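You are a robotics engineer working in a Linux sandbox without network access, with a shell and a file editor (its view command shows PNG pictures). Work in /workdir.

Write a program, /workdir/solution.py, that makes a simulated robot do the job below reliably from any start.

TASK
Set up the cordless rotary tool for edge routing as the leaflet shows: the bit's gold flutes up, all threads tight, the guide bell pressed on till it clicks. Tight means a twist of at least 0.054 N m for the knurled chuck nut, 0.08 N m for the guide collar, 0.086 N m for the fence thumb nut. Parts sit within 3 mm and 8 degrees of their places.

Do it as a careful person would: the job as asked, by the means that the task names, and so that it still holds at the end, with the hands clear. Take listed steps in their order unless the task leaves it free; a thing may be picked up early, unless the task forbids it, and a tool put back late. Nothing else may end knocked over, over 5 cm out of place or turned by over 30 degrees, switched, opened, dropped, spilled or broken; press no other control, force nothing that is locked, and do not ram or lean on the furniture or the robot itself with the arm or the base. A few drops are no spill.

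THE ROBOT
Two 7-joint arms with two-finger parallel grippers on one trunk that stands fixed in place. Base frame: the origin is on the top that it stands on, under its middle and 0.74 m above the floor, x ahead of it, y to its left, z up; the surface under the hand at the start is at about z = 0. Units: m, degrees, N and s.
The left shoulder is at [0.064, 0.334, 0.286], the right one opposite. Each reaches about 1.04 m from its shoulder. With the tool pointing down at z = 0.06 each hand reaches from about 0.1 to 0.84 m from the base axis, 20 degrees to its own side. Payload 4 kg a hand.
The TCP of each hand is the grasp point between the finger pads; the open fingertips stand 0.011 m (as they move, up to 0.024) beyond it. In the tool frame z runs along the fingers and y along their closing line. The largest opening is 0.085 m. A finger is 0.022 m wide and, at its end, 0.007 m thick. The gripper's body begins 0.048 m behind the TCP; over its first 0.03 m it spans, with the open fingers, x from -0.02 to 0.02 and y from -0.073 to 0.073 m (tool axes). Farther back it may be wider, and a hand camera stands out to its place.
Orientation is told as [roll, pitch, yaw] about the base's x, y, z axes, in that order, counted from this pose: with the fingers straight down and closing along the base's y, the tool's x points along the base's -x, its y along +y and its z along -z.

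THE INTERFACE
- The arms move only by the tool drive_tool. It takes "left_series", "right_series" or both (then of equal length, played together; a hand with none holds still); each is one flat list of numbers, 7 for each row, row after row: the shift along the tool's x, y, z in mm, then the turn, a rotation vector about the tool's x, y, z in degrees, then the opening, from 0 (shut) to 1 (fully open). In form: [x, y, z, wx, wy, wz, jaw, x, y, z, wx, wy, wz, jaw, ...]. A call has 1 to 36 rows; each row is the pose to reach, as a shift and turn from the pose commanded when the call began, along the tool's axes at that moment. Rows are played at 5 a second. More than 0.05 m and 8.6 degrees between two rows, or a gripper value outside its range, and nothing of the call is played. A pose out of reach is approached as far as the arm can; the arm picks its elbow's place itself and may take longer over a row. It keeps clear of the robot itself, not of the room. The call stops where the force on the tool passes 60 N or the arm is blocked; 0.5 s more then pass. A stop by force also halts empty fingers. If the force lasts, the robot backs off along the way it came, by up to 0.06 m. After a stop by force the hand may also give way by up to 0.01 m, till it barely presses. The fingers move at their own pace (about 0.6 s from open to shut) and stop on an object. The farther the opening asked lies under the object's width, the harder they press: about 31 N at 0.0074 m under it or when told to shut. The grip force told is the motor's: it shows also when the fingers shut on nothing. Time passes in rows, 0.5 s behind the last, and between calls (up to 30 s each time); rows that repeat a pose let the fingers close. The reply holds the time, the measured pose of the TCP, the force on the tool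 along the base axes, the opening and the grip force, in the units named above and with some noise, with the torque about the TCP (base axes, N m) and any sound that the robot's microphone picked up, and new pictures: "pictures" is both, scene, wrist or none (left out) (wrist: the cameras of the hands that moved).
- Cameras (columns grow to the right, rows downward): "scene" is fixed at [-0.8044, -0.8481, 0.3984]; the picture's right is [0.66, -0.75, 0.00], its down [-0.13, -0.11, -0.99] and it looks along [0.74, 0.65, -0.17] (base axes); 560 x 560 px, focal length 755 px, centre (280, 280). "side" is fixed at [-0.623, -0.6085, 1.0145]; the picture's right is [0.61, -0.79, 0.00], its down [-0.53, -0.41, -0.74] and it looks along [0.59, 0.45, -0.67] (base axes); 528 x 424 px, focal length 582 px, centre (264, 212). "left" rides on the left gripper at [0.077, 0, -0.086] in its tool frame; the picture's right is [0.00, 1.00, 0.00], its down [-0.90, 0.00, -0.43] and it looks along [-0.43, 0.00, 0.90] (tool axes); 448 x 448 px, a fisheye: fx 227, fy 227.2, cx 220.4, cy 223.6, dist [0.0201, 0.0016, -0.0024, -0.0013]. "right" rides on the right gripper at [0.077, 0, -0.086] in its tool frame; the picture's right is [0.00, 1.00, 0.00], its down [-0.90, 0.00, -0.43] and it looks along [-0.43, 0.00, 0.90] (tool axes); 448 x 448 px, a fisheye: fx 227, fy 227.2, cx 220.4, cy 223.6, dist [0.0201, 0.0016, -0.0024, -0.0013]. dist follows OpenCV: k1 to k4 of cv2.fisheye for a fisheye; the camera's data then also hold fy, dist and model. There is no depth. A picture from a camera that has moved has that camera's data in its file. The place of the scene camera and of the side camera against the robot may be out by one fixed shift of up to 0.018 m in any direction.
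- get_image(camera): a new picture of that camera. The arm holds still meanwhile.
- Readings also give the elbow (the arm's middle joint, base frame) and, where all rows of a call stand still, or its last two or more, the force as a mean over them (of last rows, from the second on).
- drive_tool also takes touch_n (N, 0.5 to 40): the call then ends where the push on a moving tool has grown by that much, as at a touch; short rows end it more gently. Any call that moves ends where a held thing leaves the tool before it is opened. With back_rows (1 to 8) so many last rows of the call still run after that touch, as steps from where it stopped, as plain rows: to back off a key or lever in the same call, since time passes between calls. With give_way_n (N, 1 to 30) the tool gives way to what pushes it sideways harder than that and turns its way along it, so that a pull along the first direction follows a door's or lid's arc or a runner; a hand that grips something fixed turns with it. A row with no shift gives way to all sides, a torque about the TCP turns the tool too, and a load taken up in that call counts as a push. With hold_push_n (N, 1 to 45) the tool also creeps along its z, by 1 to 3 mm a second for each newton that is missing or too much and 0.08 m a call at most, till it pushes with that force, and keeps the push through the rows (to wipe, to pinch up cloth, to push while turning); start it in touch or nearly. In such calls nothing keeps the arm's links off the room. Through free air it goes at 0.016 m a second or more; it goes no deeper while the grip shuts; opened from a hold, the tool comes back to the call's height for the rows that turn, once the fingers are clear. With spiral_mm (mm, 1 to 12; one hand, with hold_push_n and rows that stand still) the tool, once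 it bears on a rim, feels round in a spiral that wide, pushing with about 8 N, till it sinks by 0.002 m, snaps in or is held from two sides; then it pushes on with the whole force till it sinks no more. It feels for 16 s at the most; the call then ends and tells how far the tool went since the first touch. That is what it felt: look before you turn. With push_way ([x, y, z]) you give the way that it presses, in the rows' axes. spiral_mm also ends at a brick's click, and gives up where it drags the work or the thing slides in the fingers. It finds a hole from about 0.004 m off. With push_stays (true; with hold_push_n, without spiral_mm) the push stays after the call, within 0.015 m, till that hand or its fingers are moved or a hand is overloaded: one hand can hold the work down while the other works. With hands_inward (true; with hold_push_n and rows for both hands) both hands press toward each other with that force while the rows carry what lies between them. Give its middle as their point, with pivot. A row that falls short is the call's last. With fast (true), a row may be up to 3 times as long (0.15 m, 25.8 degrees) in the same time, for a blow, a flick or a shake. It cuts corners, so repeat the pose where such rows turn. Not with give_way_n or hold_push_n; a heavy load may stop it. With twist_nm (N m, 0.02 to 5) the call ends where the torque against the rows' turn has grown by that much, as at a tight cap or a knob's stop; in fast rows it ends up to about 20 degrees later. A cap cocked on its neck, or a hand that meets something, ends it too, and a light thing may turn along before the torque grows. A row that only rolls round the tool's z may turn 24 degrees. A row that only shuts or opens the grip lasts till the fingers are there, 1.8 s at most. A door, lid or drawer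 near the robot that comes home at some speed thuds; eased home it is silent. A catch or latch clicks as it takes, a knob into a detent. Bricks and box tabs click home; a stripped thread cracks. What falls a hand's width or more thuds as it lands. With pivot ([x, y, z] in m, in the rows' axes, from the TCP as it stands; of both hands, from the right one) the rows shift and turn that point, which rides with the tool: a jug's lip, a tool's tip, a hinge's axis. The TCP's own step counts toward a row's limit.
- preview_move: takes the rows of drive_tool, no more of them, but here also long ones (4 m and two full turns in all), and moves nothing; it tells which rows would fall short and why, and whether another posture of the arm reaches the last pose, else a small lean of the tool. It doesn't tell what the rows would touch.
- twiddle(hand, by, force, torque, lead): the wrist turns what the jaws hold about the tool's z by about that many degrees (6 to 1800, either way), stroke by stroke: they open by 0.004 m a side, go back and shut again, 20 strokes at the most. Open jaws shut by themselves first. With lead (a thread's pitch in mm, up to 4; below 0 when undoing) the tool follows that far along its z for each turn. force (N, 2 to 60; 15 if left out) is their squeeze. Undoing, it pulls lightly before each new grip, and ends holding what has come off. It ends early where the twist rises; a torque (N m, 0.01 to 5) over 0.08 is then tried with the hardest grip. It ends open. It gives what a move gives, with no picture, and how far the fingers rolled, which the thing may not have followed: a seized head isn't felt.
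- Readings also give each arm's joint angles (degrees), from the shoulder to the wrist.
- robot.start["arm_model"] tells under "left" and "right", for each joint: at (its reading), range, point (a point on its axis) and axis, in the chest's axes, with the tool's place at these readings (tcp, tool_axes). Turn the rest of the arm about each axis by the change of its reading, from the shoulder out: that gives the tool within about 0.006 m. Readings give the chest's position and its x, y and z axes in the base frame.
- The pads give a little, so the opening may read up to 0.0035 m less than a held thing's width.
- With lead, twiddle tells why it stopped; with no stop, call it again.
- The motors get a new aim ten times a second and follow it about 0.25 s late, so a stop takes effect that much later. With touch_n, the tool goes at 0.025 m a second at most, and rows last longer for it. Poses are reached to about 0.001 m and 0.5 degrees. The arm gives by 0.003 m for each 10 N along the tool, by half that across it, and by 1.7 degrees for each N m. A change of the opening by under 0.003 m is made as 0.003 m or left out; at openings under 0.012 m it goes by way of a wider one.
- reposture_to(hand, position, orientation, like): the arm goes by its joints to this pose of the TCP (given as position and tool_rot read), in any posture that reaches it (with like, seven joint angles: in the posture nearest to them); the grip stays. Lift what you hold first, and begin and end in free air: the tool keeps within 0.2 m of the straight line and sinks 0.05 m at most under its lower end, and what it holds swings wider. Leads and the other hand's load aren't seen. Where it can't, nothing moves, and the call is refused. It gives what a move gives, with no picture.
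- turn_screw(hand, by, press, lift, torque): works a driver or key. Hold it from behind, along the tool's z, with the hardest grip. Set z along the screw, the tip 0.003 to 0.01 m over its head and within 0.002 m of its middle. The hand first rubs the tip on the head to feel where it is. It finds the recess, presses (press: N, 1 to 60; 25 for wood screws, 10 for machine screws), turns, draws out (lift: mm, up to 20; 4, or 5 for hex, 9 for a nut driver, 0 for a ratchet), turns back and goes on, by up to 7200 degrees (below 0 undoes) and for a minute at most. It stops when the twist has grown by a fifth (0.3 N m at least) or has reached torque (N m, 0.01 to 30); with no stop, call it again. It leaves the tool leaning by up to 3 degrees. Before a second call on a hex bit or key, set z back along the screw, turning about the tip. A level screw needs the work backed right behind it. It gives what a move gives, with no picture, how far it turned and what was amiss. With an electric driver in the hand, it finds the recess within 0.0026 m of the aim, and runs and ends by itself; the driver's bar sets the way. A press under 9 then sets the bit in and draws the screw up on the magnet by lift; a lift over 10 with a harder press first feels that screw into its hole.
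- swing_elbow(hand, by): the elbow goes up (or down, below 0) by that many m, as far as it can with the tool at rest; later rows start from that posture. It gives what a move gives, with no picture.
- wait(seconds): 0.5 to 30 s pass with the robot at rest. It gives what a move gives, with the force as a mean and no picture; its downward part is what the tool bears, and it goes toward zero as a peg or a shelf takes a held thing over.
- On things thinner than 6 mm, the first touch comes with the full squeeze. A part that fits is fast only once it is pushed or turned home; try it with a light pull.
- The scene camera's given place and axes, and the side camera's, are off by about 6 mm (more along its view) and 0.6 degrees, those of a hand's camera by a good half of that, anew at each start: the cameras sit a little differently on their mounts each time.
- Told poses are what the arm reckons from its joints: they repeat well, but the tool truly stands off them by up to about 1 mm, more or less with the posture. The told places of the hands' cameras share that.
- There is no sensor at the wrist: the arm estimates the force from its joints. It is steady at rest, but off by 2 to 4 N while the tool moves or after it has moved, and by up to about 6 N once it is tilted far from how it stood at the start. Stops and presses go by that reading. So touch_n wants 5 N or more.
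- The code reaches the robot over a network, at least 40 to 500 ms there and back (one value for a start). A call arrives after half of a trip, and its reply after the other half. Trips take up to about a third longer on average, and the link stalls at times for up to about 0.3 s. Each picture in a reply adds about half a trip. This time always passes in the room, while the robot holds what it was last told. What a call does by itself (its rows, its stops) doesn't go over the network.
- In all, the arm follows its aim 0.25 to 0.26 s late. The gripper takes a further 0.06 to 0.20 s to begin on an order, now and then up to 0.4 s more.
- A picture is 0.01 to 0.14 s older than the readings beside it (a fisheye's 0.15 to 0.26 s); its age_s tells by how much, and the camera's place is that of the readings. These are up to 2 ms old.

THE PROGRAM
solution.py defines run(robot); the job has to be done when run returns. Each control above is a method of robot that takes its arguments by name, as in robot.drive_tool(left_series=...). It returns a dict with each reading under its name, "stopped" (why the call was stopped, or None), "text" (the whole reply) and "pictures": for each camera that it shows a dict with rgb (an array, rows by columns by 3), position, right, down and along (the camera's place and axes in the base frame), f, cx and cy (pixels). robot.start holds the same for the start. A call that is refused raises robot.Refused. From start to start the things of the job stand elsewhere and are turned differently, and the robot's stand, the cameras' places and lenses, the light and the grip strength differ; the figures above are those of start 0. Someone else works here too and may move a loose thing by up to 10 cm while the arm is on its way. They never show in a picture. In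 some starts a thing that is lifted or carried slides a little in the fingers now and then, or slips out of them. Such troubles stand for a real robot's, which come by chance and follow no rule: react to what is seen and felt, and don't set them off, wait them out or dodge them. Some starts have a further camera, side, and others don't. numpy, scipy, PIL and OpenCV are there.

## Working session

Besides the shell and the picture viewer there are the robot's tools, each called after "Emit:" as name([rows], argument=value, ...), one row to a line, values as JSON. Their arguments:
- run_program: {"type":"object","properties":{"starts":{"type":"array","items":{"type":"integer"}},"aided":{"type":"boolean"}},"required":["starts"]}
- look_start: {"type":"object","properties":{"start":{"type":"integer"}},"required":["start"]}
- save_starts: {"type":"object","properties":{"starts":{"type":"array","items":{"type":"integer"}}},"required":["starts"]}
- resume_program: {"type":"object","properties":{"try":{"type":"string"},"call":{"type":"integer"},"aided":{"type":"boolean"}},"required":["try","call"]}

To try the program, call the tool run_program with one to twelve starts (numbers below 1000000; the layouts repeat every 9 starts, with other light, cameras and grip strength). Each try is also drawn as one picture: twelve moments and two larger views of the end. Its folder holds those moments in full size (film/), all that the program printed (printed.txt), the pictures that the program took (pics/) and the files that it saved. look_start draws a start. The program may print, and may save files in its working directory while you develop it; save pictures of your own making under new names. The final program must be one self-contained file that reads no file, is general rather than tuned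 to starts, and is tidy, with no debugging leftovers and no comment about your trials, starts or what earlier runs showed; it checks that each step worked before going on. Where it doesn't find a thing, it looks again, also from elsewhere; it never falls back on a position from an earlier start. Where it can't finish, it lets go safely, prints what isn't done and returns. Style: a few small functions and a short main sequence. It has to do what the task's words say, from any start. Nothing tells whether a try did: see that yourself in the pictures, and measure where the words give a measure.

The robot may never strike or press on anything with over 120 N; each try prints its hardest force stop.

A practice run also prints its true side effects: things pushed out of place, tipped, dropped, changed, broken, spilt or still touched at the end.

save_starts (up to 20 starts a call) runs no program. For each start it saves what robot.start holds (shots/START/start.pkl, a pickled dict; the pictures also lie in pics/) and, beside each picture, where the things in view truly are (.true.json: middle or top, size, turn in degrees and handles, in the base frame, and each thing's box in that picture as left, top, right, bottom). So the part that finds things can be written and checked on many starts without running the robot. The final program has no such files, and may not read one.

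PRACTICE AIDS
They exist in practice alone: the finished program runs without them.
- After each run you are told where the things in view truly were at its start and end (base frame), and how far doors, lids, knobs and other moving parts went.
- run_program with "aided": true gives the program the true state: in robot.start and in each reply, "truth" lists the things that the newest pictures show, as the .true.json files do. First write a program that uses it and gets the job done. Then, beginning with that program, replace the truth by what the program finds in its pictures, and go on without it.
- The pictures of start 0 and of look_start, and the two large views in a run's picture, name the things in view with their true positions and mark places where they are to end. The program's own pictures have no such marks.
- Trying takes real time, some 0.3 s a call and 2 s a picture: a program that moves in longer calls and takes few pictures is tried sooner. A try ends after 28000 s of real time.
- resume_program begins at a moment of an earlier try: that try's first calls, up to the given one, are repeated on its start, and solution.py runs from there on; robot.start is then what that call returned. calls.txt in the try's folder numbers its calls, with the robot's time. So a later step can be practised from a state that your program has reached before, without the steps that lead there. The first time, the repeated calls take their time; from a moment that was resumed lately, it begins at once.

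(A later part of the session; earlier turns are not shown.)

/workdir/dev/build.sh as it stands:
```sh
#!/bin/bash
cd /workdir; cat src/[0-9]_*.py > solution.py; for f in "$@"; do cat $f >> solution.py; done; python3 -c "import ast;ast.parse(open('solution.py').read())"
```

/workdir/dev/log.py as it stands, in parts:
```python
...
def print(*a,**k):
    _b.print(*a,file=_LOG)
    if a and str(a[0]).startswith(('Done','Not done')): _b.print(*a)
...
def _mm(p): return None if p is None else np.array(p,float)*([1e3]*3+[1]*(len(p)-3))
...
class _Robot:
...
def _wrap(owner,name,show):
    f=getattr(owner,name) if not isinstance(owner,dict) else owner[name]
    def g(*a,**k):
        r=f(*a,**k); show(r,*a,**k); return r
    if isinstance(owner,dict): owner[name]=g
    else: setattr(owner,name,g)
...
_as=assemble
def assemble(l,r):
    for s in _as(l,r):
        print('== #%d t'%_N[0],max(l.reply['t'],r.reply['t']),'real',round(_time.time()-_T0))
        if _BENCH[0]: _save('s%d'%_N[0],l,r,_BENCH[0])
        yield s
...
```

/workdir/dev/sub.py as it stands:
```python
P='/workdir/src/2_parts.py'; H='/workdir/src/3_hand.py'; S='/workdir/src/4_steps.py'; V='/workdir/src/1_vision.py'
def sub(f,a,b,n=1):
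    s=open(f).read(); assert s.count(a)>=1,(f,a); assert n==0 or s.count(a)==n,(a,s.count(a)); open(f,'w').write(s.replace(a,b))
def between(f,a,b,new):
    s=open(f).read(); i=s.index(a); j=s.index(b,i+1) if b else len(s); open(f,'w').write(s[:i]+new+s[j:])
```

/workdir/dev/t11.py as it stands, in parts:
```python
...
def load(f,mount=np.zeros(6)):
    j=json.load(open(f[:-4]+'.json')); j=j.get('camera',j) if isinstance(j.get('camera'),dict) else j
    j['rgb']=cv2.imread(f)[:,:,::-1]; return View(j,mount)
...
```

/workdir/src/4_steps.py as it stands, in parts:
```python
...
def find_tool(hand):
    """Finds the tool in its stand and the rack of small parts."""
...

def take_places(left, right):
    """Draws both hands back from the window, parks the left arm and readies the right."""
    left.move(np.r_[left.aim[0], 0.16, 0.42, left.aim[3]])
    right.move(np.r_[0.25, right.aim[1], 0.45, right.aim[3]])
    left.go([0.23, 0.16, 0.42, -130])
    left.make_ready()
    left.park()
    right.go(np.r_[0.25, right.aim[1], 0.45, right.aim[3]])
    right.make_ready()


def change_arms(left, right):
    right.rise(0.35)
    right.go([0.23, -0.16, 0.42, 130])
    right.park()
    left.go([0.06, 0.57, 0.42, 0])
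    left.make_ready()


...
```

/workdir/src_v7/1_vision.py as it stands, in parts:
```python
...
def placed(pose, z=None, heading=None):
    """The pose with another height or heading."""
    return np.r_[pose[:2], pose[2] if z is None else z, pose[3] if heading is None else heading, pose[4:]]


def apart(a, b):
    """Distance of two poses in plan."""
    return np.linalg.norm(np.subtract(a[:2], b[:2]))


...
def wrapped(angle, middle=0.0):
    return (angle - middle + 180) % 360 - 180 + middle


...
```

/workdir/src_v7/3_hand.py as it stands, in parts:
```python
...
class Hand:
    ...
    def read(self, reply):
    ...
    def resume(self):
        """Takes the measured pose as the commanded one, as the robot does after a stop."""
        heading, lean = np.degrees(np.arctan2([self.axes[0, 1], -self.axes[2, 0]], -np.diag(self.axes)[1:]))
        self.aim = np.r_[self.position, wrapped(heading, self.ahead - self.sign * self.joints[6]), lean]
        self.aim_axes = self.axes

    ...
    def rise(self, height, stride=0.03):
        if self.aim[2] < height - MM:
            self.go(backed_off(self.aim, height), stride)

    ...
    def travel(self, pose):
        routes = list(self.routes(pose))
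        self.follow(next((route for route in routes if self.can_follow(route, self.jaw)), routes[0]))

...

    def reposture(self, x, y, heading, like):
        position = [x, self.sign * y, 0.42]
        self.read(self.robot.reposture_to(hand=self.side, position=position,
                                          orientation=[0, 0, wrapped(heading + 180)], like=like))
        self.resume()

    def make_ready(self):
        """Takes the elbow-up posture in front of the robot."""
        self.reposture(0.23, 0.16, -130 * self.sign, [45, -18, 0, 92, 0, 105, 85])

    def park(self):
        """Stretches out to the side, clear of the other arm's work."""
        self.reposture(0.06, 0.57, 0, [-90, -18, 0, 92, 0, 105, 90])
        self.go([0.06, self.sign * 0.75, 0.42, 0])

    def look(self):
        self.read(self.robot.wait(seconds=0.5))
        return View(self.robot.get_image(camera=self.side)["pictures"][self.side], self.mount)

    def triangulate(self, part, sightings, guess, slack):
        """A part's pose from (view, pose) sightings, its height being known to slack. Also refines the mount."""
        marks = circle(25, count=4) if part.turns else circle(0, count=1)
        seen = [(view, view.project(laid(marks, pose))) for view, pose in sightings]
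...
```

```bash
cd /workdir && head -16 runs/057_start56/calls.txt | cut -c1-260; python3 - <<'E'
import json
print(open('/workdir/runs/057_start56/pics/000_scene.json').read()[:400])
E
grep -l "leant" runs/*/log.txt | while read f; do grep -H "leant" $f | head -2 | cut -c1-170; done | head -40; ls runs/057_start56/film
```

```text
1 2.3 s drive_tool
2 6.9 s drive_tool
3 13.9 s drive_tool
4 15.6 s drive_tool
5 17.6 s drive_tool
6 18.7 s reposture_to
7 25.2 s reposture_to
8 27.1 s drive_tool
9 27.9 s drive_tool
10 30.5 s reposture_to
11 30.6 s preview_move
12 33.0 s drive_tool
13 35.1 s drive_tool
14 35.9 s drive_tool
15 36.9 s wait
16 37.0 s get_image
{"position": [0.2433, -0.2756, 1.1421], "right": [0.9043, 0.4268, 0.0], "down": [0.4166, -0.8827, -0.2174], "along": [-0.0928, 0.1966, -0.9761], "f": 704.9, "cx": 280.0, "cy": 280.0, "age_s": 0.027}
runs/044_start3/log.txt:    ! #204 t=536 r [171.  -74.3 224.1] [-2.1, -0.1, 2.6] w 0.0099 the right wrist leant on something, up to 19 N | stops so far: 1, the hardest at
runs/044_start3/log.txt:    ! #205 t=537 r [166.4 -79.  229. ] [-1.5, 1.1, 1.7] w 0.0099 the right wrist leant on something, up to 53 N | hardest press of base, trunk or 
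runs/045_start0/log.txt:    ! #1621 t=2556 l [  99.2 -196.4  107.5] [1.0, -3.6, -1.7] w 0.0579 the left upper arm leant on something, up to 72 N | hardest press of base, 
runs/045_start0/log.txt:    ! #1622 t=2556 l [  99.2 -196.3  106. ] [3.5, -2.6, -4.2] w 0.0579 the left upper arm leant on something, up to 63 N | hardest press of base, 
runs/045_start5/log.txt:    ! #517 t=697 r [ 60.4 132.   90.6] [0.5, -0.5, 0.8] w 0.0852 the right upper arm leant on something, up to 75 N | head pan, tilt: [-19.9, 61.4
runs/045_start5/log.txt:    ! #518 t=699 r [ 59.  132.2  90.4] [-0.5, 0.0, 1.2] w 0.0852 the right upper arm leant on something, up to 73 N | head pan, tilt: [-19.9, 61.4
runs/046_start4/log.txt:    ! #328 t=406 r [143.4   0.  266.5] [-0.3, -2.1, 1.5] w 0.0135 the right upper arm leant on something, up to 82 N | hardest press of base, trun
runs/046_start4/log.txt:    ! #329 t=408 r [143.8  -0.5 266.6] [-1.1, -1.1, 1.8] w 0.0135 the right upper arm leant on something, up to 87 N | hardest press of base, trun
runs/046_start5/log.txt:    ! #337 t=448 r [251.8  41.6 183.1] [-0.1, 0.2, -0.7] w 0.0852 the right forearm leant on something, up to 33 N | head pan, tilt: [-19.9, 61.4]
runs/046_start5/log.txt:    ! #338 t=449 r [250.2  42.7 191.1] [-1.3, -0.2, 1.2] w 0.0847 the right forearm leant on something, up to 52 N | head pan, tilt: [-19.9, 61.4]
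runs/049_start1/log.txt:    ! #266 t=334 r [  92.2 -193.3   41.7] [0.5, 0.7, 1.1] w 0.0176 the right upper arm leant on something, up to 63 N | hardest press of base, tru
runs/049_start1/log.txt:    ! #267 t=336 r [  96.6 -192.1   43.1] [0.6, 0.8, 1.3] w 0.0176 the right upper arm leant on something, up to 88 N | hardest press of base, tru
runs/052_start8/log.txt:    ! #29 t=378 r [123.7 -47.7 268.7] [3.9, 0.9, 4.4] w 0.0129 the right upper arm leant on something, up to 139 N | hardest press of base, trunk 
runs/052_start8/log.txt:    ! #30 t=379 r [124.9 -49.8 270. ] [2.3, 4.4, 3.4] w 0.0129 the right upper arm leant on something, up to 42 N | hardest press of base, trunk o
runs/057_start56/log.txt:    ! #10 t=30 r [ 318.5 -476.3  412.6] [-0.6, -1.4, 1.2] w 0.0853 the right forearm leant on something, up to 34 N | stops so far: 1 | stopped (
runs/057_start56/log.txt:    ! #12 t=33 r [ 252.9 -278.3  351.3] [0.1, -1.7, 2.4] w 0.0853 the right forearm leant on something, up to 8 N | stops so far: 1
00_0s.png
01_41s.png
02_80s.png
03_103s.png
04_145s.png
05_207s.png
06_294s.png
07_532s.png
08_751s.png
09_911s.png
10_1087s.png
11_1325s.png
```

Emit:
save_starts(starts=[56])

```text
shots/56: start.pkl, pics/000_scene.true.json, pics/000_right.true.json, pics/000_left.true.json, pics/000_side.true.json
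```

```bash
cd /workdir && python3 - <<'E'
import pickle,glob,numpy as np
np.set_printoptions(precision=3,suppress=True,linewidth=200)
for f in sorted(glob.glob('shots/*/start.pkl'),key=lambda f:int(f.split('/')[1])):
    d=pickle.load(open(f,'rb'))
    print(f.split('/')[1],'L',d['left_position'],np.round(d['left_joint angles']).astype(int),d['left_elbow'],'R',d['right_position'],np.round(d['right_joint angles']).astype(int),d['right_elbow'])
d=pickle.load(open('shots/56/start.pkl','rb'))
print(d['arm_model']['right']); print(d['chest position'] if 'chest position' in d else d.keys())
E
```

```text
0 L [0.3754, -0.0216, 0.2722] [ 46  24  -3  82   1  74 131] [0.1828, 0.2112, 0.6701] R [0.3423, -0.3067, 0.3695] [ 94 -22  64 100  20  90 148] [0.08, -0.4811, 0.6781]
1 L [0.3764, -0.0063, 0.3263] [ 33  23 -22  76   8  83 126] [0.197, 0.249, 0.675] R [0.3544, -0.2938, 0.3449] [111 -33  66 103  29  91 132] [0.1491, -0.534, 0.6431]
2 L [0.374, -0.0359, 0.3536] [ 53  24   7  68  -3  89 133] [0.1651, 0.1979, 0.6721] R [0.3428, -0.421, 0.384] [ -20   -2   -2   94    0   88 -162] [0.0429, -0.3291, 0.7059]
3 L [0.3757, -0.0193, 0.2954] [ 52  23   6  80  -2  78 134] [0.1659, 0.205, 0.6729] R [0.3608, -0.5127, 0.3387] [  -4    6   31   95   -3   80 -145] [0.104, -0.3399, 0.704]
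4 L [0.3677, 0.0797, 0.4021] [ 39  11   0  76   0  92 141] [0.1279, 0.2819, 0.698] R [0.3823, -0.2544, 0.3492] [-38   7 -56  95   6  82 161] [0.0919, -0.365, 0.7039]
5 L [0.3762, -0.0044, 0.3592] [ 46  20  -1  72   0  88 133] [0.1661, 0.229, 0.6798] R [0.3286, -0.3219, 0.2963] [-107  -37  -62  111  -32   88 -129] [0.1261, -0.082, 0.619]
6 L [0.3756, -0.0213, 0.3791] [ 50  22   4  66  -1  92 133] [0.1649, 0.2119, 0.6761] R [0.2861, -0.3602, 0.3217] [ -97  -28  -53  112  -22   86 -131] [0.076, -0.1281, 0.655]
7 L [0.3761, -0.0067, 0.3554] [ 34  22 -20  72   7  88 127] [0.1918, 0.2482, 0.677] R [0.2953, -0.3521, 0.3299] [ -97  -28  -54  110  -22   88 -133] [0.075, -0.1291, 0.655]
8 L [0.374, 0.0416, 0.3119] [ 37  17  -7  86   2  78 136] [0.1591, 0.262, 0.6892] R [0.3516, -0.2966, 0.4023] [106 -26  64  93  24  98 139] [0.1189, -0.503, 0.665]
9 L [0.3756, -0.0095, 0.3227] [ 33  23 -22  76   8  82 126] [0.1992, 0.247, 0.674] R [0.3594, -0.4078, 0.347] [ 94 -34  68 101  32  93 152] [0.0852, -0.5609, 0.6369]
10 L [0.3754, 0.0296, 0.3826] [ 43  17  -1  72   0  91 136] [0.1531, 0.2511, 0.689] R [0.3257, -0.3258, 0.3632] [ -98  -28  -60  101  -24   94 -140] [0.0811, -0.1279, 0.6551]
11 L [0.3764, -0.0031, 0.3852] [ 49  20   5  67  -2  93 135] [0.1589, 0.2239, 0.6811] R [0.357, -0.4869, 0.3952] [  -6    2   23   88   -1   90 -150] [0.0791, -0.3379, 0.706]
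12 L [0.3732, -0.0447, 0.3026] [ 52  25   4  75  -2  80 131] [0.174, 0.1919, 0.667] R [0.2774, -0.3668, 0.3025] [ -96  -28  -52  116  -22   82 -130] [0.0741, -0.1309, 0.6571]
13 L [0.3627, 0.0991, 0.3981] [ 35   9  -3  80   0  91 142] [0.118, 0.2958, 0.701] R [0.3733, -0.2684, 0.3762] [119 -30  71  95  28  95 132] [0.166, -0.503, 0.6541]
14 L [0.3753, -0.025, 0.3695] [ 50  22   2  67  -1  91 133] [0.1679, 0.2111, 0.6748] R [0.3049, -0.344, 0.3289] [-100  -30  -57  109  -25   89 -132] [0.0879, -0.117, 0.648]
15 L [0.3747, -0.0305, 0.3357] [ 48  23  -2  72   1  85 131] [0.1762, 0.2109, 0.6731] R [0.2922, -0.3554, 0.3128] [ -96  -27  -55  113  -22   84 -134] [0.072, -0.134, 0.6579]
16 L [0.375, -0.0325, 0.4827] [ 50  28   2  37  -1 115 132] [0.19, 0.185, 0.659] R [0.3619, -0.4051, 0.3349] [-137  -46  -60  100  -40  104 -105] [0.279, -0.111, 0.571]
17 L [0.3746, 0.0331, 0.3179] [ 31  18 -17  83   5  79 132] [0.1741, 0.2684, 0.6862] R [0.3228, -0.327, 0.4022] [ 90 -26  56  97  21  98 146] [0.0689, -0.507, 0.6681]
56 L [0.3756, -0.0218, 0.2721] [ 46  24  -3  82   1  74 131] [0.1828, 0.2099, 0.6702] R [0.365, -0.5655, 0.3195] [ -22   11   20   93   -4   77 -138] [0.132, -0.3649, 0.699]
{'at': [-21.78, 10.71, 19.77, 92.67, -3.75, 77.17, -137.93], 'range': [[-175.0, 175.0], [-126.0, 126.0], [-175.0, 175.0], [2.0, 145.0], [-175.0, 175.0], [-117.0, 117.0], [-175.0, 175.0]], 'point': [[0.06, -0.33, -0.1283], [0.058, -0.335, 0.0], [0.092, -0.3554, 0.2067], [0.1325, -0.3652, 0.4131], [0.2876, -0.4965, 0.3667], [0.3644, -0.5656, 0.3433], [0.3649, -0.5655, 0.1759]], 'axis': [[0.0, 0.0, 1.0], [0.3711, 0.9286, 0.0], [-0.1726, 0.069, -0.9826], [0.6579, 0.7505, -0.0629], [-0.7242, 0.6533, 0.2206], [0.67, 0.7424, 0.0009], [-0.0017, 0.0003, 1.0]], 'slides': [False, False, False, False, False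, False, False], 'tcp': [0.3651, -0.5656, 0.0338], 'tool_axes': [[-1.0, 0.0, -0.0017], [0.0, 1.0, -0.0003], [0.0017, -0.0003, -1.0]]}
[0.0001, 0.0001, 0.2859]
```

```bash
cd /workdir && cp solution.py /tmp/keep.py && cat > solution.py <<'E'
def run(robot):
    print(robot.start["text"])
    r=robot.reposture_to(hand="right",position=[0.23,-0.16,0.42],orientation=[0,0,-50],like=[45, -18, 0, 92, 0, 105, 85])
    print(r["text"])
    for c in ("scene","side","right"):
        try: robot.get_image(camera=c)
        except Exception as e: print(e)
E
python3 -c "
import cv2,numpy as np
a=[cv2.resize(cv2.imread(f'runs/057_start56/{n}.png'),(560,450)) for n in ('film/00_0s','pics/000_side','pics/000_scene')]
cv2.imwrite('dev/a.png',np.hstack(a))"
```

```text
(no output)
```

Emit:
resume_program(try="runs/057_start56", call=9)

```text
start 56: the program ran to its end; ended at 32 s after 4 calls; force stops 0; side effects: none; picture: runs/059_start56/film.png
truly, at the start (base frame, m): collet middle [0.155, 0.08, 0.023], turned -90.0 degrees; fluted trimming bit middle [0.155, 0.13, 0.041], turned -90.0 degrees; edge fence middle [0.26, -0.335, 0.009], turned -70.0 degrees; knurled chuck nut middle [0.153, 0.165, 0.023], turned -100.0 degrees; guide collar middle [0.029, 0.106, 0.017], turned -91.0 degrees; guide bell middle [0.272, -0.203, 0.036], turned -94.0 degrees; fence thumb nut middle [0.129, -0.213, 0.007], turned -98.0 degrees; fence thumb nut middle [-0.03, -0.251, 0.007], turned -72.0 degrees; sander leaflet middle [0.339, -0.65, 0.133], turned -90.0 degrees; edge guide leaflet middle [0.301, 0.15, 0.133], turned -93.0 degrees; cordless rotary tool middle [0.125, -0.05, 0.087], turned -90.0 degrees; worn sanding sleeve middle [0.125, -0.74, 0.117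], turned -90.0 degrees; scrap tray middle [0.115, -0.52, 0.015], turned -90.0 degrees
truly, at the end (base frame, m): collet middle [0.155, 0.08, 0.023], turned -90.0 degrees; fluted trimming bit middle [0.155, 0.13, 0.041], turned -90.0 degrees; edge fence middle [0.26, -0.335, 0.009], turned -70.0 degrees; knurled chuck nut middle [0.153, 0.165, 0.023], turned -100.0 degrees; guide collar middle [0.029, 0.106, 0.017], turned -91.0 degrees; guide bell middle [0.272, -0.203, 0.036], turned -94.0 degrees; fence thumb nut middle [0.129, -0.213, 0.007], turned -98.0 degrees; fence thumb nut middle [-0.03, -0.251, 0.007], turned -72.0 degrees; sander leaflet middle [0.339, -0.65, 0.133], turned -90.0 degrees; blue t-shirt middle [0.064, 0.567, 0.032], its own corners (two of the hem, then the upper outer ends) [[0.059, 0.646, 0.001], [0.069, 0.574, 0.001], [-0.034, 0.517, 0.001], [0.141, 0.622, 0.001]], the middle of its top edge [0.042, 0.483, 0.005], 20% lying open; worn sanding sleeve middle [0.125, -0.74, 0.117], turned -90.0 degrees; scrap tray middle [0.115, -0.52, 0.015], turned -90.0 degrees
t: 27.9
left_position: [0.0588, 0.7501, 0.4202]
left_tool_rot: [-0.3, 0.0, -179.8]
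left_contact_force: [1.4, -2.7, 1.2]
left_mean force: [1.35, -2.52, 1.15]
left_wrist_torque: [0.41, 0.11, -0.09]
left_grip_width: 0.0853
left_grasp_force: 0.1
left_joint angles: [-86.6, 14.5, 5.3, 68.8, -1.3, 96.5, 91.4]
left_elbow: [0.0609, 0.436, 0.6931]
right_position: [0.2506, -0.5651, 0.4488]
right_tool_rot: [0.1, -0.2, -1.5]
right_contact_force: [0.1, 0.0, 1.9]
right_mean force: [0.07, -0.06, 1.82]
right_wrist_torque: [0.04, 0.09, -0.02]
right_grip_width: 0.0853
right_grasp_force: 0.0
right_joint angles: [-105.4, 40.6, -121.6, 80.3, 38.7, 117.4, 175.3]
right_elbow: [-0.0259, -0.5859, 0.609]
right joints allow a turn about the tool's z of: [360.0, 0.0]
chest position: [0.0001, 0.0001, 0.2859]
chest axes: [[1.0, 0.0, 0.0], [0.0, 1.0, 0.0], [0.0, 0.0, 1.0]]
t: 31.3
left_position: [0.0589, 0.75, 0.4202]
left_tool_rot: [-0.3, 0.0, -179.8]
left_contact_force: [0.4, -2.4, 0.0]
left_wrist_torque: [0.38, -0.07, -0.16]
left_grip_width: 0.0853
left_grasp_force: 0.0
left_joint angles: [-86.6, 14.5, 5.3, 68.8, -1.3, 96.5, 91.4]
left_elbow: [0.0609, 0.436, 0.6931]
right_position: [0.3044, -0.4814, 0.4126]
right_tool_rot: [-4.3, 11.0, -5.9]
right_contact_force: [0.2, -1.1, 2.0]
right_wrist_torque: [0.33, 0.07, -0.02]
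right_grip_width: 0.0853
right_grasp_force: 0.0
right_joint angles: [-83.9, 31.9, -103.6, 84.2, 31.9, 113.9, 160.0]
right_elbow: [0.0699, -0.547, 0.6459]
the right forearm leant on something, up to 59 N
chest position: [0.0001, 0.0001, 0.2859]
chest axes: [[1.0, 0.0, 0.0], [0.0, 1.0, 0.0], [0.0, 0.0, 1.0]]
hardest press of base, trunk or arm so far: 48 N
stops so far: 1
stopped (right hand): the arm was blocked (forearm on something outside); the commanded pose is now the measured one
```

View /workdir/dev/a.png

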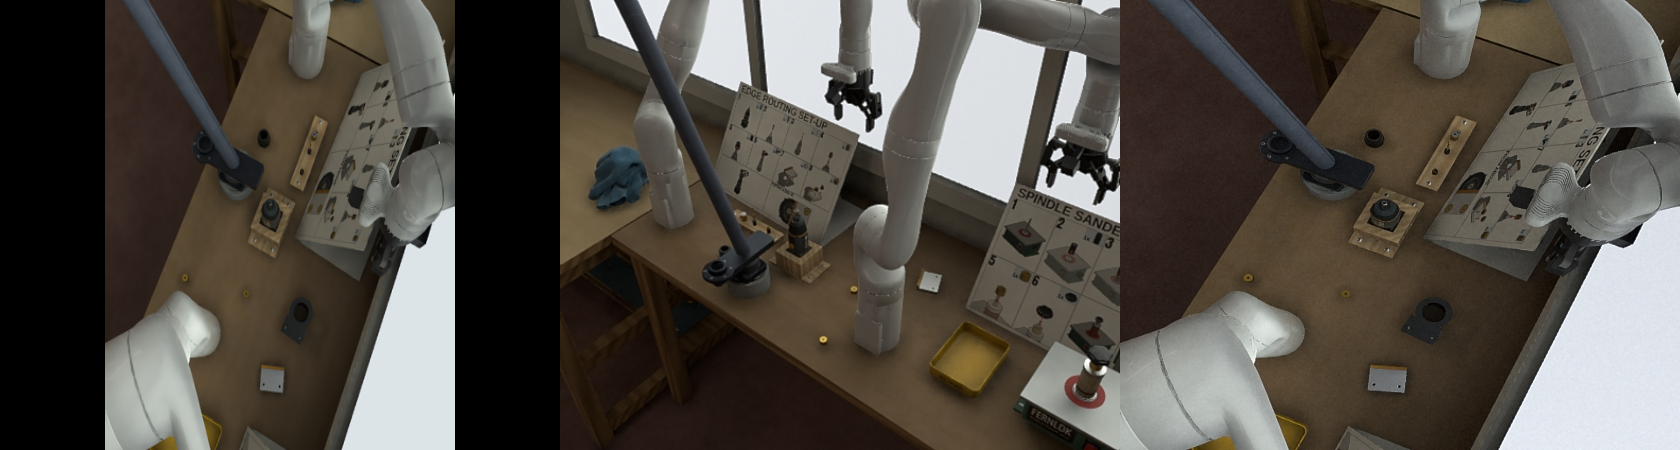

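Emit:
save_starts(starts=[18,19,20,21,22,23,24,25,26,35,37,38,39,40,41,42,45,47,48,49])

```text
shots/18: start.pkl, pics/000_scene.true.json, pics/000_right.true.json, pics/000_left.true.json, pics/000_side.true.json
shots/19: start.pkl, pics/000_scene.true.json, pics/000_right.true.json, pics/000_left.true.json, pics/000_side.true.json
shots/20: start.pkl, pics/000_scene.true.json, pics/000_right.true.json, pics/000_left.true.json, pics/000_side.true.json
shots/21: start.pkl, pics/000_scene.true.json, pics/000_right.true.json, pics/000_left.true.json, pics/000_side.true.json
shots/22: start.pkl, pics/000_scene.true.json, pics/000_right.true.json, pics/000_left.true.json, pics/000_side.true.json
shots/23: start.pkl, pics/000_scene.true.json, pics/000_right.true.json, pics/000_left.true.json, pics/000_side.true.json
shots/24: start.pkl, pics/000_scene.true.json, pics/000_right.true.json, pics/000_left.true.json, pics/000_side.true.json
shots/25: start.pkl, pics/000_scene.true.json, pics/000_right.true.json, pics/000_left.true.json, pics/000_side.true.json
shots/26: start.pkl, pics/000_scene.true.json, pics/000_right.true.json, pics/000_left.true.json, pics/000_side.true.json
shots/35: start.pkl, pics/000_scene.true.json, pics/000_right.true.json, pics/000_left.true.json, pics/000_side.true.json
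shots/37: start.pkl, pics/000_scene.true.json, pics/000_right.true.json, pics/000_left.true.json, pics/000_side.true.json
shots/38: start.pkl, pics/000_scene.true.json, pics/000_right.true.json, pics/000_left.true.json, pics/000_side.true.json
shots/39: start.pkl, pics/000_scene.true.json, pics/000_right.true.json, pics/000_left.true.json, pics/000_side.true.json
shots/40: start.pkl, pics/000_scene.true.json, pics/000_right.true.json, pics/000_left.true.json, pics/000_side.true.json
shots/41: start.pkl, pics/000_scene.true.json, pics/000_right.true.json, pics/000_left.true.json, pics/000_side.true.json
shots/42: start.pkl, pics/000_scene.true.json, pics/000_right.true.json, pics/000_left.true.json, pics/000_side.true.json
shots/45: start.pkl, pics/000_scene.true.json, pics/000_right.true.json, pics/000_left.true.json, pics/000_side.true.json
shots/47: start.pkl, pics/000_scene.true.json, pics/000_right.true.json, pics/000_left.true.json, pics/000_side.true.json
shots/48: start.pkl, pics/000_scene.true.json, pics/000_right.true.json, pics/000_left.true.json, pics/000_side.true.json
shots/49: start.pkl, pics/000_scene.true.json, pics/000_right.true.json, pics/000_left.true.json, pics/000_side.true.json
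```

Emit:
save_starts(starts=[27,28,29,30,31,32,33,34,36,50,51,52,53,54,55])

```text
shots/27: start.pkl, pics/000_scene.true.json, pics/000_right.true.json, pics/000_left.true.json, pics/000_side.true.json
shots/28: start.pkl, pics/000_scene.true.json, pics/000_right.true.json, pics/000_left.true.json, pics/000_side.true.json
shots/29: start.pkl, pics/000_scene.true.json, pics/000_right.true.json, pics/000_left.true.json, pics/000_side.true.json
shots/30: start.pkl, pics/000_scene.true.json, pics/000_right.true.json, pics/000_left.true.json, pics/000_side.true.json
shots/31: start.pkl, pics/000_scene.true.json, pics/000_right.true.json, pics/000_left.true.json, pics/000_side.true.json
shots/32: start.pkl, pics/000_scene.true.json, pics/000_right.true.json, pics/000_left.true.json, pics/000_side.true.json
shots/33: start.pkl, pics/000_scene.true.json, pics/000_right.true.json, pics/000_left.true.json, pics/000_side.true.json
shots/34: start.pkl, pics/000_scene.true.json, pics/000_right.true.json, pics/000_left.true.json, pics/000_side.true.json
shots/36: start.pkl, pics/000_scene.true.json, pics/000_right.true.json, pics/000_left.true.json, pics/000_side.true.json
shots/50: start.pkl, pics/000_scene.true.json, pics/000_right.true.json, pics/000_left.true.json, pics/000_side.true.json
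shots/51: start.pkl, pics/000_scene.true.json, pics/000_right.true.json, pics/000_left.true.json, pics/000_side.true.json
shots/52: start.pkl, pics/000_scene.true.json, pics/000_right.true.json, pics/000_left.true.json, pics/000_side.true.json
shots/53: start.pkl, pics/000_scene.true.json, pics/000_right.true.json, pics/000_left.true.json, pics/000_side.true.json
shots/54: start.pkl, pics/000_scene.true.json, pics/000_right.true.json, pics/000_left.true.json, pics/000_side.true.json
shots/55: start.pkl, pics/000_scene.true.json, pics/000_right.true.json, pics/000_left.true.json, pics/000_side.true.json
```

```bash
cd /workdir && cat > dev/t13.py <<'E'
import pickle,glob,numpy as np,sys
from scipy.spatial.transform import Rotation as R
from scipy.optimize import minimize
np.set_printoptions(precision=3,suppress=True,linewidth=200)
def fk(m,q):
    P=np.array(m['point']);A=np.array(m['axis']);d=np.radians(np.array(q)-m['at'])
    Rm=np.eye(3);t=np.zeros(3);pts=[]
    for p,a,x in zip(P,A,d):
        pts.append(Rm@p+t); r=R.from_rotvec(a/np.linalg.norm(a)*x).as_matrix()
        t=Rm@(p-r@p)+t; Rm=Rm@r
    return np.array(pts)+[0,0,.2859],Rm@m['tcp']+t+[0,0,.2859],Rm@np.array(m['tool_axes']).T
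def ik(m,pos,heading,like):
    T=R.from_euler('z',heading,degrees=True).as_matrix()@np.diag([1.,-1,-1])
    def c(q):
        _,p,a=fk(m,q); return np.r_[(p-pos)*100,R.from_matrix(a@T.T).as_rotvec()*30]
    r=minimize(lambda q:((q-like)**2).sum()/1e3,np.array(like,float),constraints={'type':'eq','fun':c},bounds=m['range'],method='SLSQP',options={'maxiter':300})
    return r.x if np.abs(c(r.x)).max()<0.1 else None
def sweep(m,q0,q1):
    out=[]
    for q in np.linspace(q0,q1,30):
        pts,p,a=fk(m,q)
        hand=[(p+a@[.075,0,-.095],.024),(p+a@[0,.048,-.058],.026),(p+a@[0,-.048,-.058],.026),(p+a@[0,0,-.1],.045)]
        out.append([pts[3][0]+.06,pts[5][0]+.05,max(h[0][0]+h[1] for h in hand),p[2],np.degrees(np.arccos(-a[2,2]))])
    out=np.array(out); return out
if __name__=='__main__':
  for f in sorted(glob.glob('shots/*/start.pkl'),key=lambda f:int(f.split('/')[1])):
    d=pickle.load(open(f,'rb')); s=f.split('/')[1]
    m=d['arm_model']['left']; q0=np.array(m['at']); q1=ik(m,[.23,.16,.42],-130,[45,-18,0,92,0,105,85]); o=sweep(m,q0,q1)
    L='L grow %.3f dz %.3f'%((o[:,:3].max(1)-o[0,:3].max()).max(),(o[:,3]-o[0,3]).min())
    m=d['arm_model']['right']; q0=np.array(m['at']); p=np.array(d['right_position']); sh=np.array([.064,-.334])
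    w=(p[:2]-sh)/np.linalg.norm(p[:2]-sh); like=q0.copy(); like[1]=min(q0[1],-20)
    q1=ik(m,np.r_[sh+float(sys.argv[1])*w,float(sys.argv[2])],180,like)
    if q1 is None: print(s,'no ik',q0); continue
    q2=ik(m,[.23,-.16,.42],130,[45,-18,0,92,0,105,85]); o=sweep(m,q0,q1); o2=sweep(m,q1,q2)
    print(s,L,'| R',np.round(q0[:3]),np.round(q1).astype(int),'x0 %.3f grow %.3f'%(o[0,:3].max(),(o[:,:3].max(1)-o[0,:3].max()).max()),'2nd',o2[:,:3].max(0),'z %.2f tilt %.0f'%(o2[:,3].min(),o2[:,4].max()))
E
timeout 500 python3 dev/t13.py 0.23 0.40
```

```text
0 L grow 0.000 dz 0.000 | R [ 94. -22.  64.] [ 87 -27  48 100  19  98 141] x0 0.392 grow 0.000 2nd [0.116 0.343 0.338] z 0.40 tilt nan
1 L grow 0.000 dz 0.000 | R [111. -33.  66.] [102 -33  48 100  25 102 127] x0 0.405 grow 0.000 2nd [0.173 0.342 0.337] z 0.40 tilt nan
2 L grow 0.000 dz 0.000 | R [-20.  -2.  -2.] [ -20  -11   -1   99    0   92 -161] x0 0.393 grow 0.000 2nd [0.072 0.347 0.386] z 0.40 tilt nan
3 L grow 0.000 dz 0.000 | R [-4.  6. 31.] [  -2  -13   22   99    5   92 -156] x0 0.411 grow 0.000 2nd [0.072 0.345 0.391] z 0.40 tilt nan
4 L grow 0.000 dz 0.000 | R [-38.   7. -56.] [-16 -12 -21  99  -4  92 175] x0 0.433 grow 0.000 2nd [0.073 0.337 0.332] z 0.40 tilt nan
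5 L grow 0.000 dz 0.000 | R [-107.  -37.  -62.] [-100  -34  -48   98  -26  105 -130] x0 0.378 grow 0.000 2nd [0.155 0.344 0.339] z 0.40 tilt nan
6 L grow 0.000 dz 0.000 | R [-97. -28. -53.] [ -97  -26  -50   98  -20   99 -133] x0 0.336 grow 0.006 2nd [0.134 0.342 0.354] z 0.40 tilt nan
7 L grow 0.000 dz 0.000 | R [-97. -28. -54.] [ -95  -27  -50   98  -20  100 -135] x0 0.345 grow 0.001 2nd [0.13  0.343 0.352] z 0.40 tilt nan
8 L grow 0.000 dz 0.000 | R [106. -27.  64.] [ 96 -31  48 100  23 100 132] x0 0.401 grow 0.000 2nd [0.151 0.342 0.337] z 0.40 tilt nan
9 L grow 0.000 dz 0.000 | R [ 94. -34.  68.] [ 83 -35  48 100  26 103 146] x0 0.409 grow 0.000 2nd [0.097 0.337 0.332] z 0.40 tilt nan
10 L grow 0.000 dz 0.000 | R [-98. -28. -60.] [ -93  -29  -49   98  -22  101 -137] x0 0.375 grow 0.000 2nd [0.122 0.344 0.344] z 0.40 tilt nan
11 L grow 0.000 dz 0.000 | R [-6.  2. 23.] [  -5  -12   18   99    4   92 -158] x0 0.406 grow 0.000 2nd [0.073 0.346 0.39 ] z 0.40 tilt nan
12 L grow 0.000 dz 0.000 | R [-96. -28. -52.] [ -97  -25  -50   98  -19   99 -133] x0 0.327 grow 0.014 2nd [0.134 0.341 0.357] z 0.40 tilt nan
13 L grow 0.000 dz 0.000 | R [119. -30.  71.] [105 -33  48 100  24 102 123] x0 0.423 grow 0.000 2nd [0.185 0.339 0.334] z 0.40 tilt nan
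14 L grow 0.000 dz 0.000 | R [-100.  -30.  -57.] [ -97  -29  -50   98  -22  101 -133] x0 0.355 grow 0.000 2nd [0.137 0.344 0.346] z 0.40 tilt nan
15 L grow 0.000 dz 0.000 | R [-96. -27. -55.] [ -94  -26  -50   98  -20   99 -135] x0 0.342 grow 0.003 2nd [0.127 0.343 0.354] z 0.40 tilt nan
16 L grow 0.000 dz -0.063 | R [-137.  -47.  -60.] [-127  -42  -45   98  -30  112 -101] x0 0.412 grow 0.000 2nd [0.286 0.338 0.333] z 0.40 tilt nan
17 L grow 0.000 dz 0.000 | R [ 90. -26.  56.] [ 86 -28  48 100  21  99 142] x0 0.373 grow 0.000 2nd [0.114 0.344 0.339] z 0.40 tilt nan
18 L grow 0.000 dz 0.000 | R [103. -28.  61.] [ 95 -31  48 100  23 101 133] x0 0.391 grow 0.000 2nd [0.147 0.343 0.338] z 0.40 tilt nan
19 L grow 0.000 dz 0.000 | R [108. -32.  62.] [100 -33  48 100  25 102 129] x0 0.395 grow 0.000 2nd [0.166 0.343 0.338] z 0.40 tilt nan
20 L grow 0.000 dz 0.000 | R [-7.  0.  6.] [  -7  -11    5   99    1   92 -169] x0 0.420 grow 0.000 2nd [0.073 0.346 0.383] z 0.40 tilt nan
21 L grow 0.000 dz 0.000 | R [-36.  -3. -14.] [ -37  -11  -12   99   -2   92 -155] x0 0.380 grow 0.000 2nd [0.072 0.346 0.387] z 0.40 tilt nan
22 L grow 0.000 dz 0.000 | R [118. -31.  73.] [104 -33  48 100  24 102 124] x0 0.419 grow 0.000 2nd [0.182 0.34  0.335] z 0.40 tilt nan
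23 L grow 0.000 dz 0.000 | R [ 95. -35.  69.] [ 83 -35  48 100  26 104 146] x0 0.410 grow 0.000 2nd [0.099 0.337 0.332] z 0.40 tilt nan
24 L grow 0.000 dz 0.000 | R [-11.  10.  29.] [  -9  -12   19   99    4   92 -152] x0 0.419 grow 0.000 2nd [0.073 0.346 0.392] z 0.40 tilt nan
25 L grow 0.000 dz 0.000 | R [-136.  -48.  -59.] [-125  -43  -43   98  -31  113 -103] x0 0.434 grow 0.000 2nd [0.281 0.341 0.336] z 0.40 tilt nan
26 L grow 0.000 dz 0.000 | R [ 0.  1. 12.] [   1  -11    9   99    2   92 -172] x0 0.428 grow 0.000 2nd [0.072 0.346 0.382] z 0.40 tilt nan
27 L grow 0.000 dz 0.000 | R [ 94. -25.  59.] [ 88 -28  48 100  21  99 139] x0 0.382 grow 0.000 2nd [0.122 0.344 0.339] z 0.40 tilt nan
28 L grow 0.000 dz 0.000 | R [ 93. -24.  60.] [ 87 -28  48 100  20  98 140] x0 0.384 grow 0.000 2nd [0.118 0.344 0.338] z 0.40 tilt nan
29 L grow 0.000 dz 0.000 | R [-19.   8.  21.] [ -18  -12   15   99    3   92 -148] x0 0.405 grow 0.000 2nd [0.072 0.347 0.393] z 0.40 tilt nan
30 L grow 0.000 dz 0.000 | R [-97. -28. -51.] [ -97  -27  -50   98  -20  100 -133] x0 0.336 grow 0.006 2nd [0.137 0.343 0.353] z 0.40 tilt nan
31 L grow 0.000 dz 0.000 | R [24.  1. -6.] [ 24 -11  -4  99  -1  92 152] x0 0.386 grow 0.000 2nd [0.072 0.311 0.306] z 0.40 tilt nan
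32 L grow 0.000 dz 0.000 | R [-96. -28. -56.] [ -94  -27  -50   98  -20  100 -136] x0 0.349 grow 0.000 2nd [0.127 0.343 0.351] z 0.40 tilt nan
33 L grow 0.000 dz 0.000 | R [-96. -28. -56.] [ -94  -27  -50   98  -20  100 -136] x0 0.349 grow 0.000 2nd [0.127 0.343 0.352] z 0.40 tilt nan
34 L grow 0.000 dz 0.000 | R [110. -32.  64.] [101 -33  48 100  25 102 128] x0 0.400 grow 0.000 2nd [0.17  0.342 0.337] z 0.40 tilt nan
35 L grow 0.000 dz 0.000 | R [-136.  -47.  -60.] [-127  -42  -44   98  -30  112 -102] x0 0.415 grow 0.000 2nd [0.284 0.338 0.333] z 0.40 tilt nan
36 L grow 0.000 dz 0.000 | R [105. -27.  64.] [ 96 -31  48 100  23 100 132] x0 0.399 grow 0.000 2nd [0.15  0.342 0.337] z 0.40 tilt nan
37 L grow 0.000 dz 0.000 | R [-101.  -30.  -62.] [ -95  -29  -49   98  -22  101 -135] x0 0.365 grow 0.000 2nd [0.132 0.344 0.345] z 0.40 tilt nan
38 L grow 0.000 dz 0.000 | R [-30.   0.   1.] [ -29  -11    1   99    0   92 -150] x0 0.367 grow 0.000 2nd [0.073 0.348 0.392] z 0.40 tilt nan
39 L grow 0.000 dz 0.000 | R [ 93. -33.  68.] [ 82 -34  48 100  25 103 147] x0 0.408 grow 0.000 2nd [0.094 0.337 0.332] z 0.40 tilt nan
40 L grow 0.000 dz 0.000 | R [-40.   8. -61.] [-16 -12 -22  99  -4  92 175] x0 0.434 grow 0.000 2nd [0.072 0.337 0.332] z 0.40 tilt nan
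41 L grow 0.000 dz 0.000 | R [ 1.  2. 12.] [   2  -11   10   99    2   92 -173] x0 0.430 grow 0.000 2nd [0.072 0.346 0.381] z 0.40 tilt nan
42 L grow 0.000 dz 0.000 | R [-19.  -1.  -2.] [ -19  -11   -2   99    0   92 -162] x0 0.399 grow 0.000 2nd [0.072 0.347 0.386] z 0.40 tilt nan
45 L grow 0.000 dz 0.000 | R [-10.  -0.   4.] [ -10  -11    3   99    1   92 -167] x0 0.415 grow 0.000 2nd [0.072 0.346 0.384] z 0.40 tilt nan
47 L grow 0.000 dz 0.000 | R [-101.  -30.  -60.] [ -97  -28  -50   98  -22  101 -134] x0 0.353 grow 0.001 2nd [0.136 0.344 0.348] z 0.40 tilt nan
48 L grow 0.000 dz 0.000 | R [-2.  7. 32.] [   0  -13   22  100    5   92 -158] x0 0.421 grow 0.000 2nd [0.072 0.345 0.39 ] z 0.40 tilt nan
49 L grow 0.000 dz 0.000 | R [105. -15.  61.] [ 99 -23  45 100  16  96 126] x0 0.365 grow 0.000 2nd [0.152 0.319 0.314] z 0.40 tilt nan
50 L grow 0.000 dz 0.000 | R [102. -29.  60.] [ 95 -31  48 100  23 101 133] x0 0.388 grow 0.000 2nd [0.147 0.343 0.338] z 0.40 tilt nan
51 L grow 0.000 dz 0.000 | R [-136.  -47.  -60.] [-127  -42  -44   98  -30  112 -101] x0 0.416 grow 0.000 2nd [0.286 0.338 0.334] z 0.40 tilt nan
52 L grow 0.000 dz 0.000 | R [-20.  -2.  -2.] [ -20  -11   -1   99    0   92 -161] x0 0.394 grow 0.000 2nd [0.072 0.347 0.386] z 0.40 tilt nan
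53 L grow 0.000 dz 0.000 | R [109. -31.  63.] [100 -33  48 100  24 102 128] x0 0.400 grow 0.000 2nd [0.167 0.342 0.337] z 0.40 tilt nan
54 L grow 0.000 dz 0.000 | R [110. -26.  68.] [ 98 -31  48 100  23 100 130] x0 0.411 grow 0.000 2nd [0.158 0.341 0.336] z 0.40 tilt nan
55 L grow 0.000 dz 0.000 | R [-96. -28. -55.] [ -95  -27  -50   98  -20   99 -135] x0 0.345 grow 0.001 2nd [0.13  0.343 0.352] z 0.40 tilt nan
56 L grow 0.000 dz 0.000 | R [-22.  11.  20.] [ -20  -12   13   99    3   92 -147] x0 0.414 grow 0.000 2nd [0.073 0.347 0.394] z 0.40 tilt nan/workdir/dev/t13.py:23: RuntimeWarning: invalid value encountered in arccos
  out.append([pts[3][0]+.06,pts[5][0]+.05,max(h[0][0]+h[1] for h in hand),p[2],np.degrees(np.arccos(-a[2,2]))])
```

```bash
cd /workdir && python3 - <<'E'
exec(open('dev/sub.py').read())
a=open(H).read()
i=a.index('    def reposture(self'); j=a.index('    def look(self)')
a=a[:i]+'''    def reposture(self, x, y, heading, like):
        self.read(self.robot.reposture_to(hand=self.side, position=[x, y, 0.41],
                                          orientation=[0, 0, wrapped(heading + 180)], like=like))
        self.resume()

    def draw_in(self):
        """Leans the upper arm back, which draws the hand toward its shoulder and keeps the elbow from swinging."""
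        x, y, _ = self.shoulder + (self.position - self.shoulder) * 0.22 / apart(self.position, self.shoulder)
        self.reposture(x, y, self.aim[3], [self.joints[0], min(self.joints[1], -20), *self.joints[2:]])

    def make_ready(self):
        """Takes the elbow-up posture in front of the robot."""
        self.draw_in()
        self.reposture(0.23, 0.16 * self.sign, -130 * self.sign, [45, -18, 0, 92, 0, 105, 85])

    def park(self):
        """Stretches out to the side, clear of the other arm's work."""
        self.make_ready()
        self.reposture(0.06, 0.57 * self.sign, 0, [-90, -18, 0, 92, 0, 105, 90])
        self.reposture(0.06, 0.75 * self.sign, 0, [-90, 14, 0, 70, 0, 96, 90])

'''+a[j:]
open(H,'w').write(a)
a=open(S).read()
i=a.index('def take_places'); j=a.index('def assemble')
a=a[:i]+a[j:]
a=a.replace('''    take_places(left, right)
''','''    left.park()
    right.make_ready()
''').replace('''    change_arms(left, right)
''','''    right.rise(0.35)
    right.park()
    left.make_ready()
''')
open(S,'w').write(a)
E
cat > dev/e2.py <<'E'

def run(robot):
    robot=_Robot(robot)
    l,r=Hand(robot,'left'),Hand(robot,'right')
    def show(n,h): print(n,_mm(h.aim),np.round(h.joints).astype(int),h.reply['t'])
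    _wrap(Hand,'reposture',lambda _,h,*a:show('rep',h))
    l.park(); r.make_ready(); b=find_tool(r); print(_mm(b.shaft))
    r.travel(placed(b.shaft,0.25,180)); r.rise(0.35); r.park(); l.make_ready()
    l.travel(placed(b.shaft,0.29,-90))
E
dev/build.sh dev/log.py dev/e2.py
```

```text
(no output)
```

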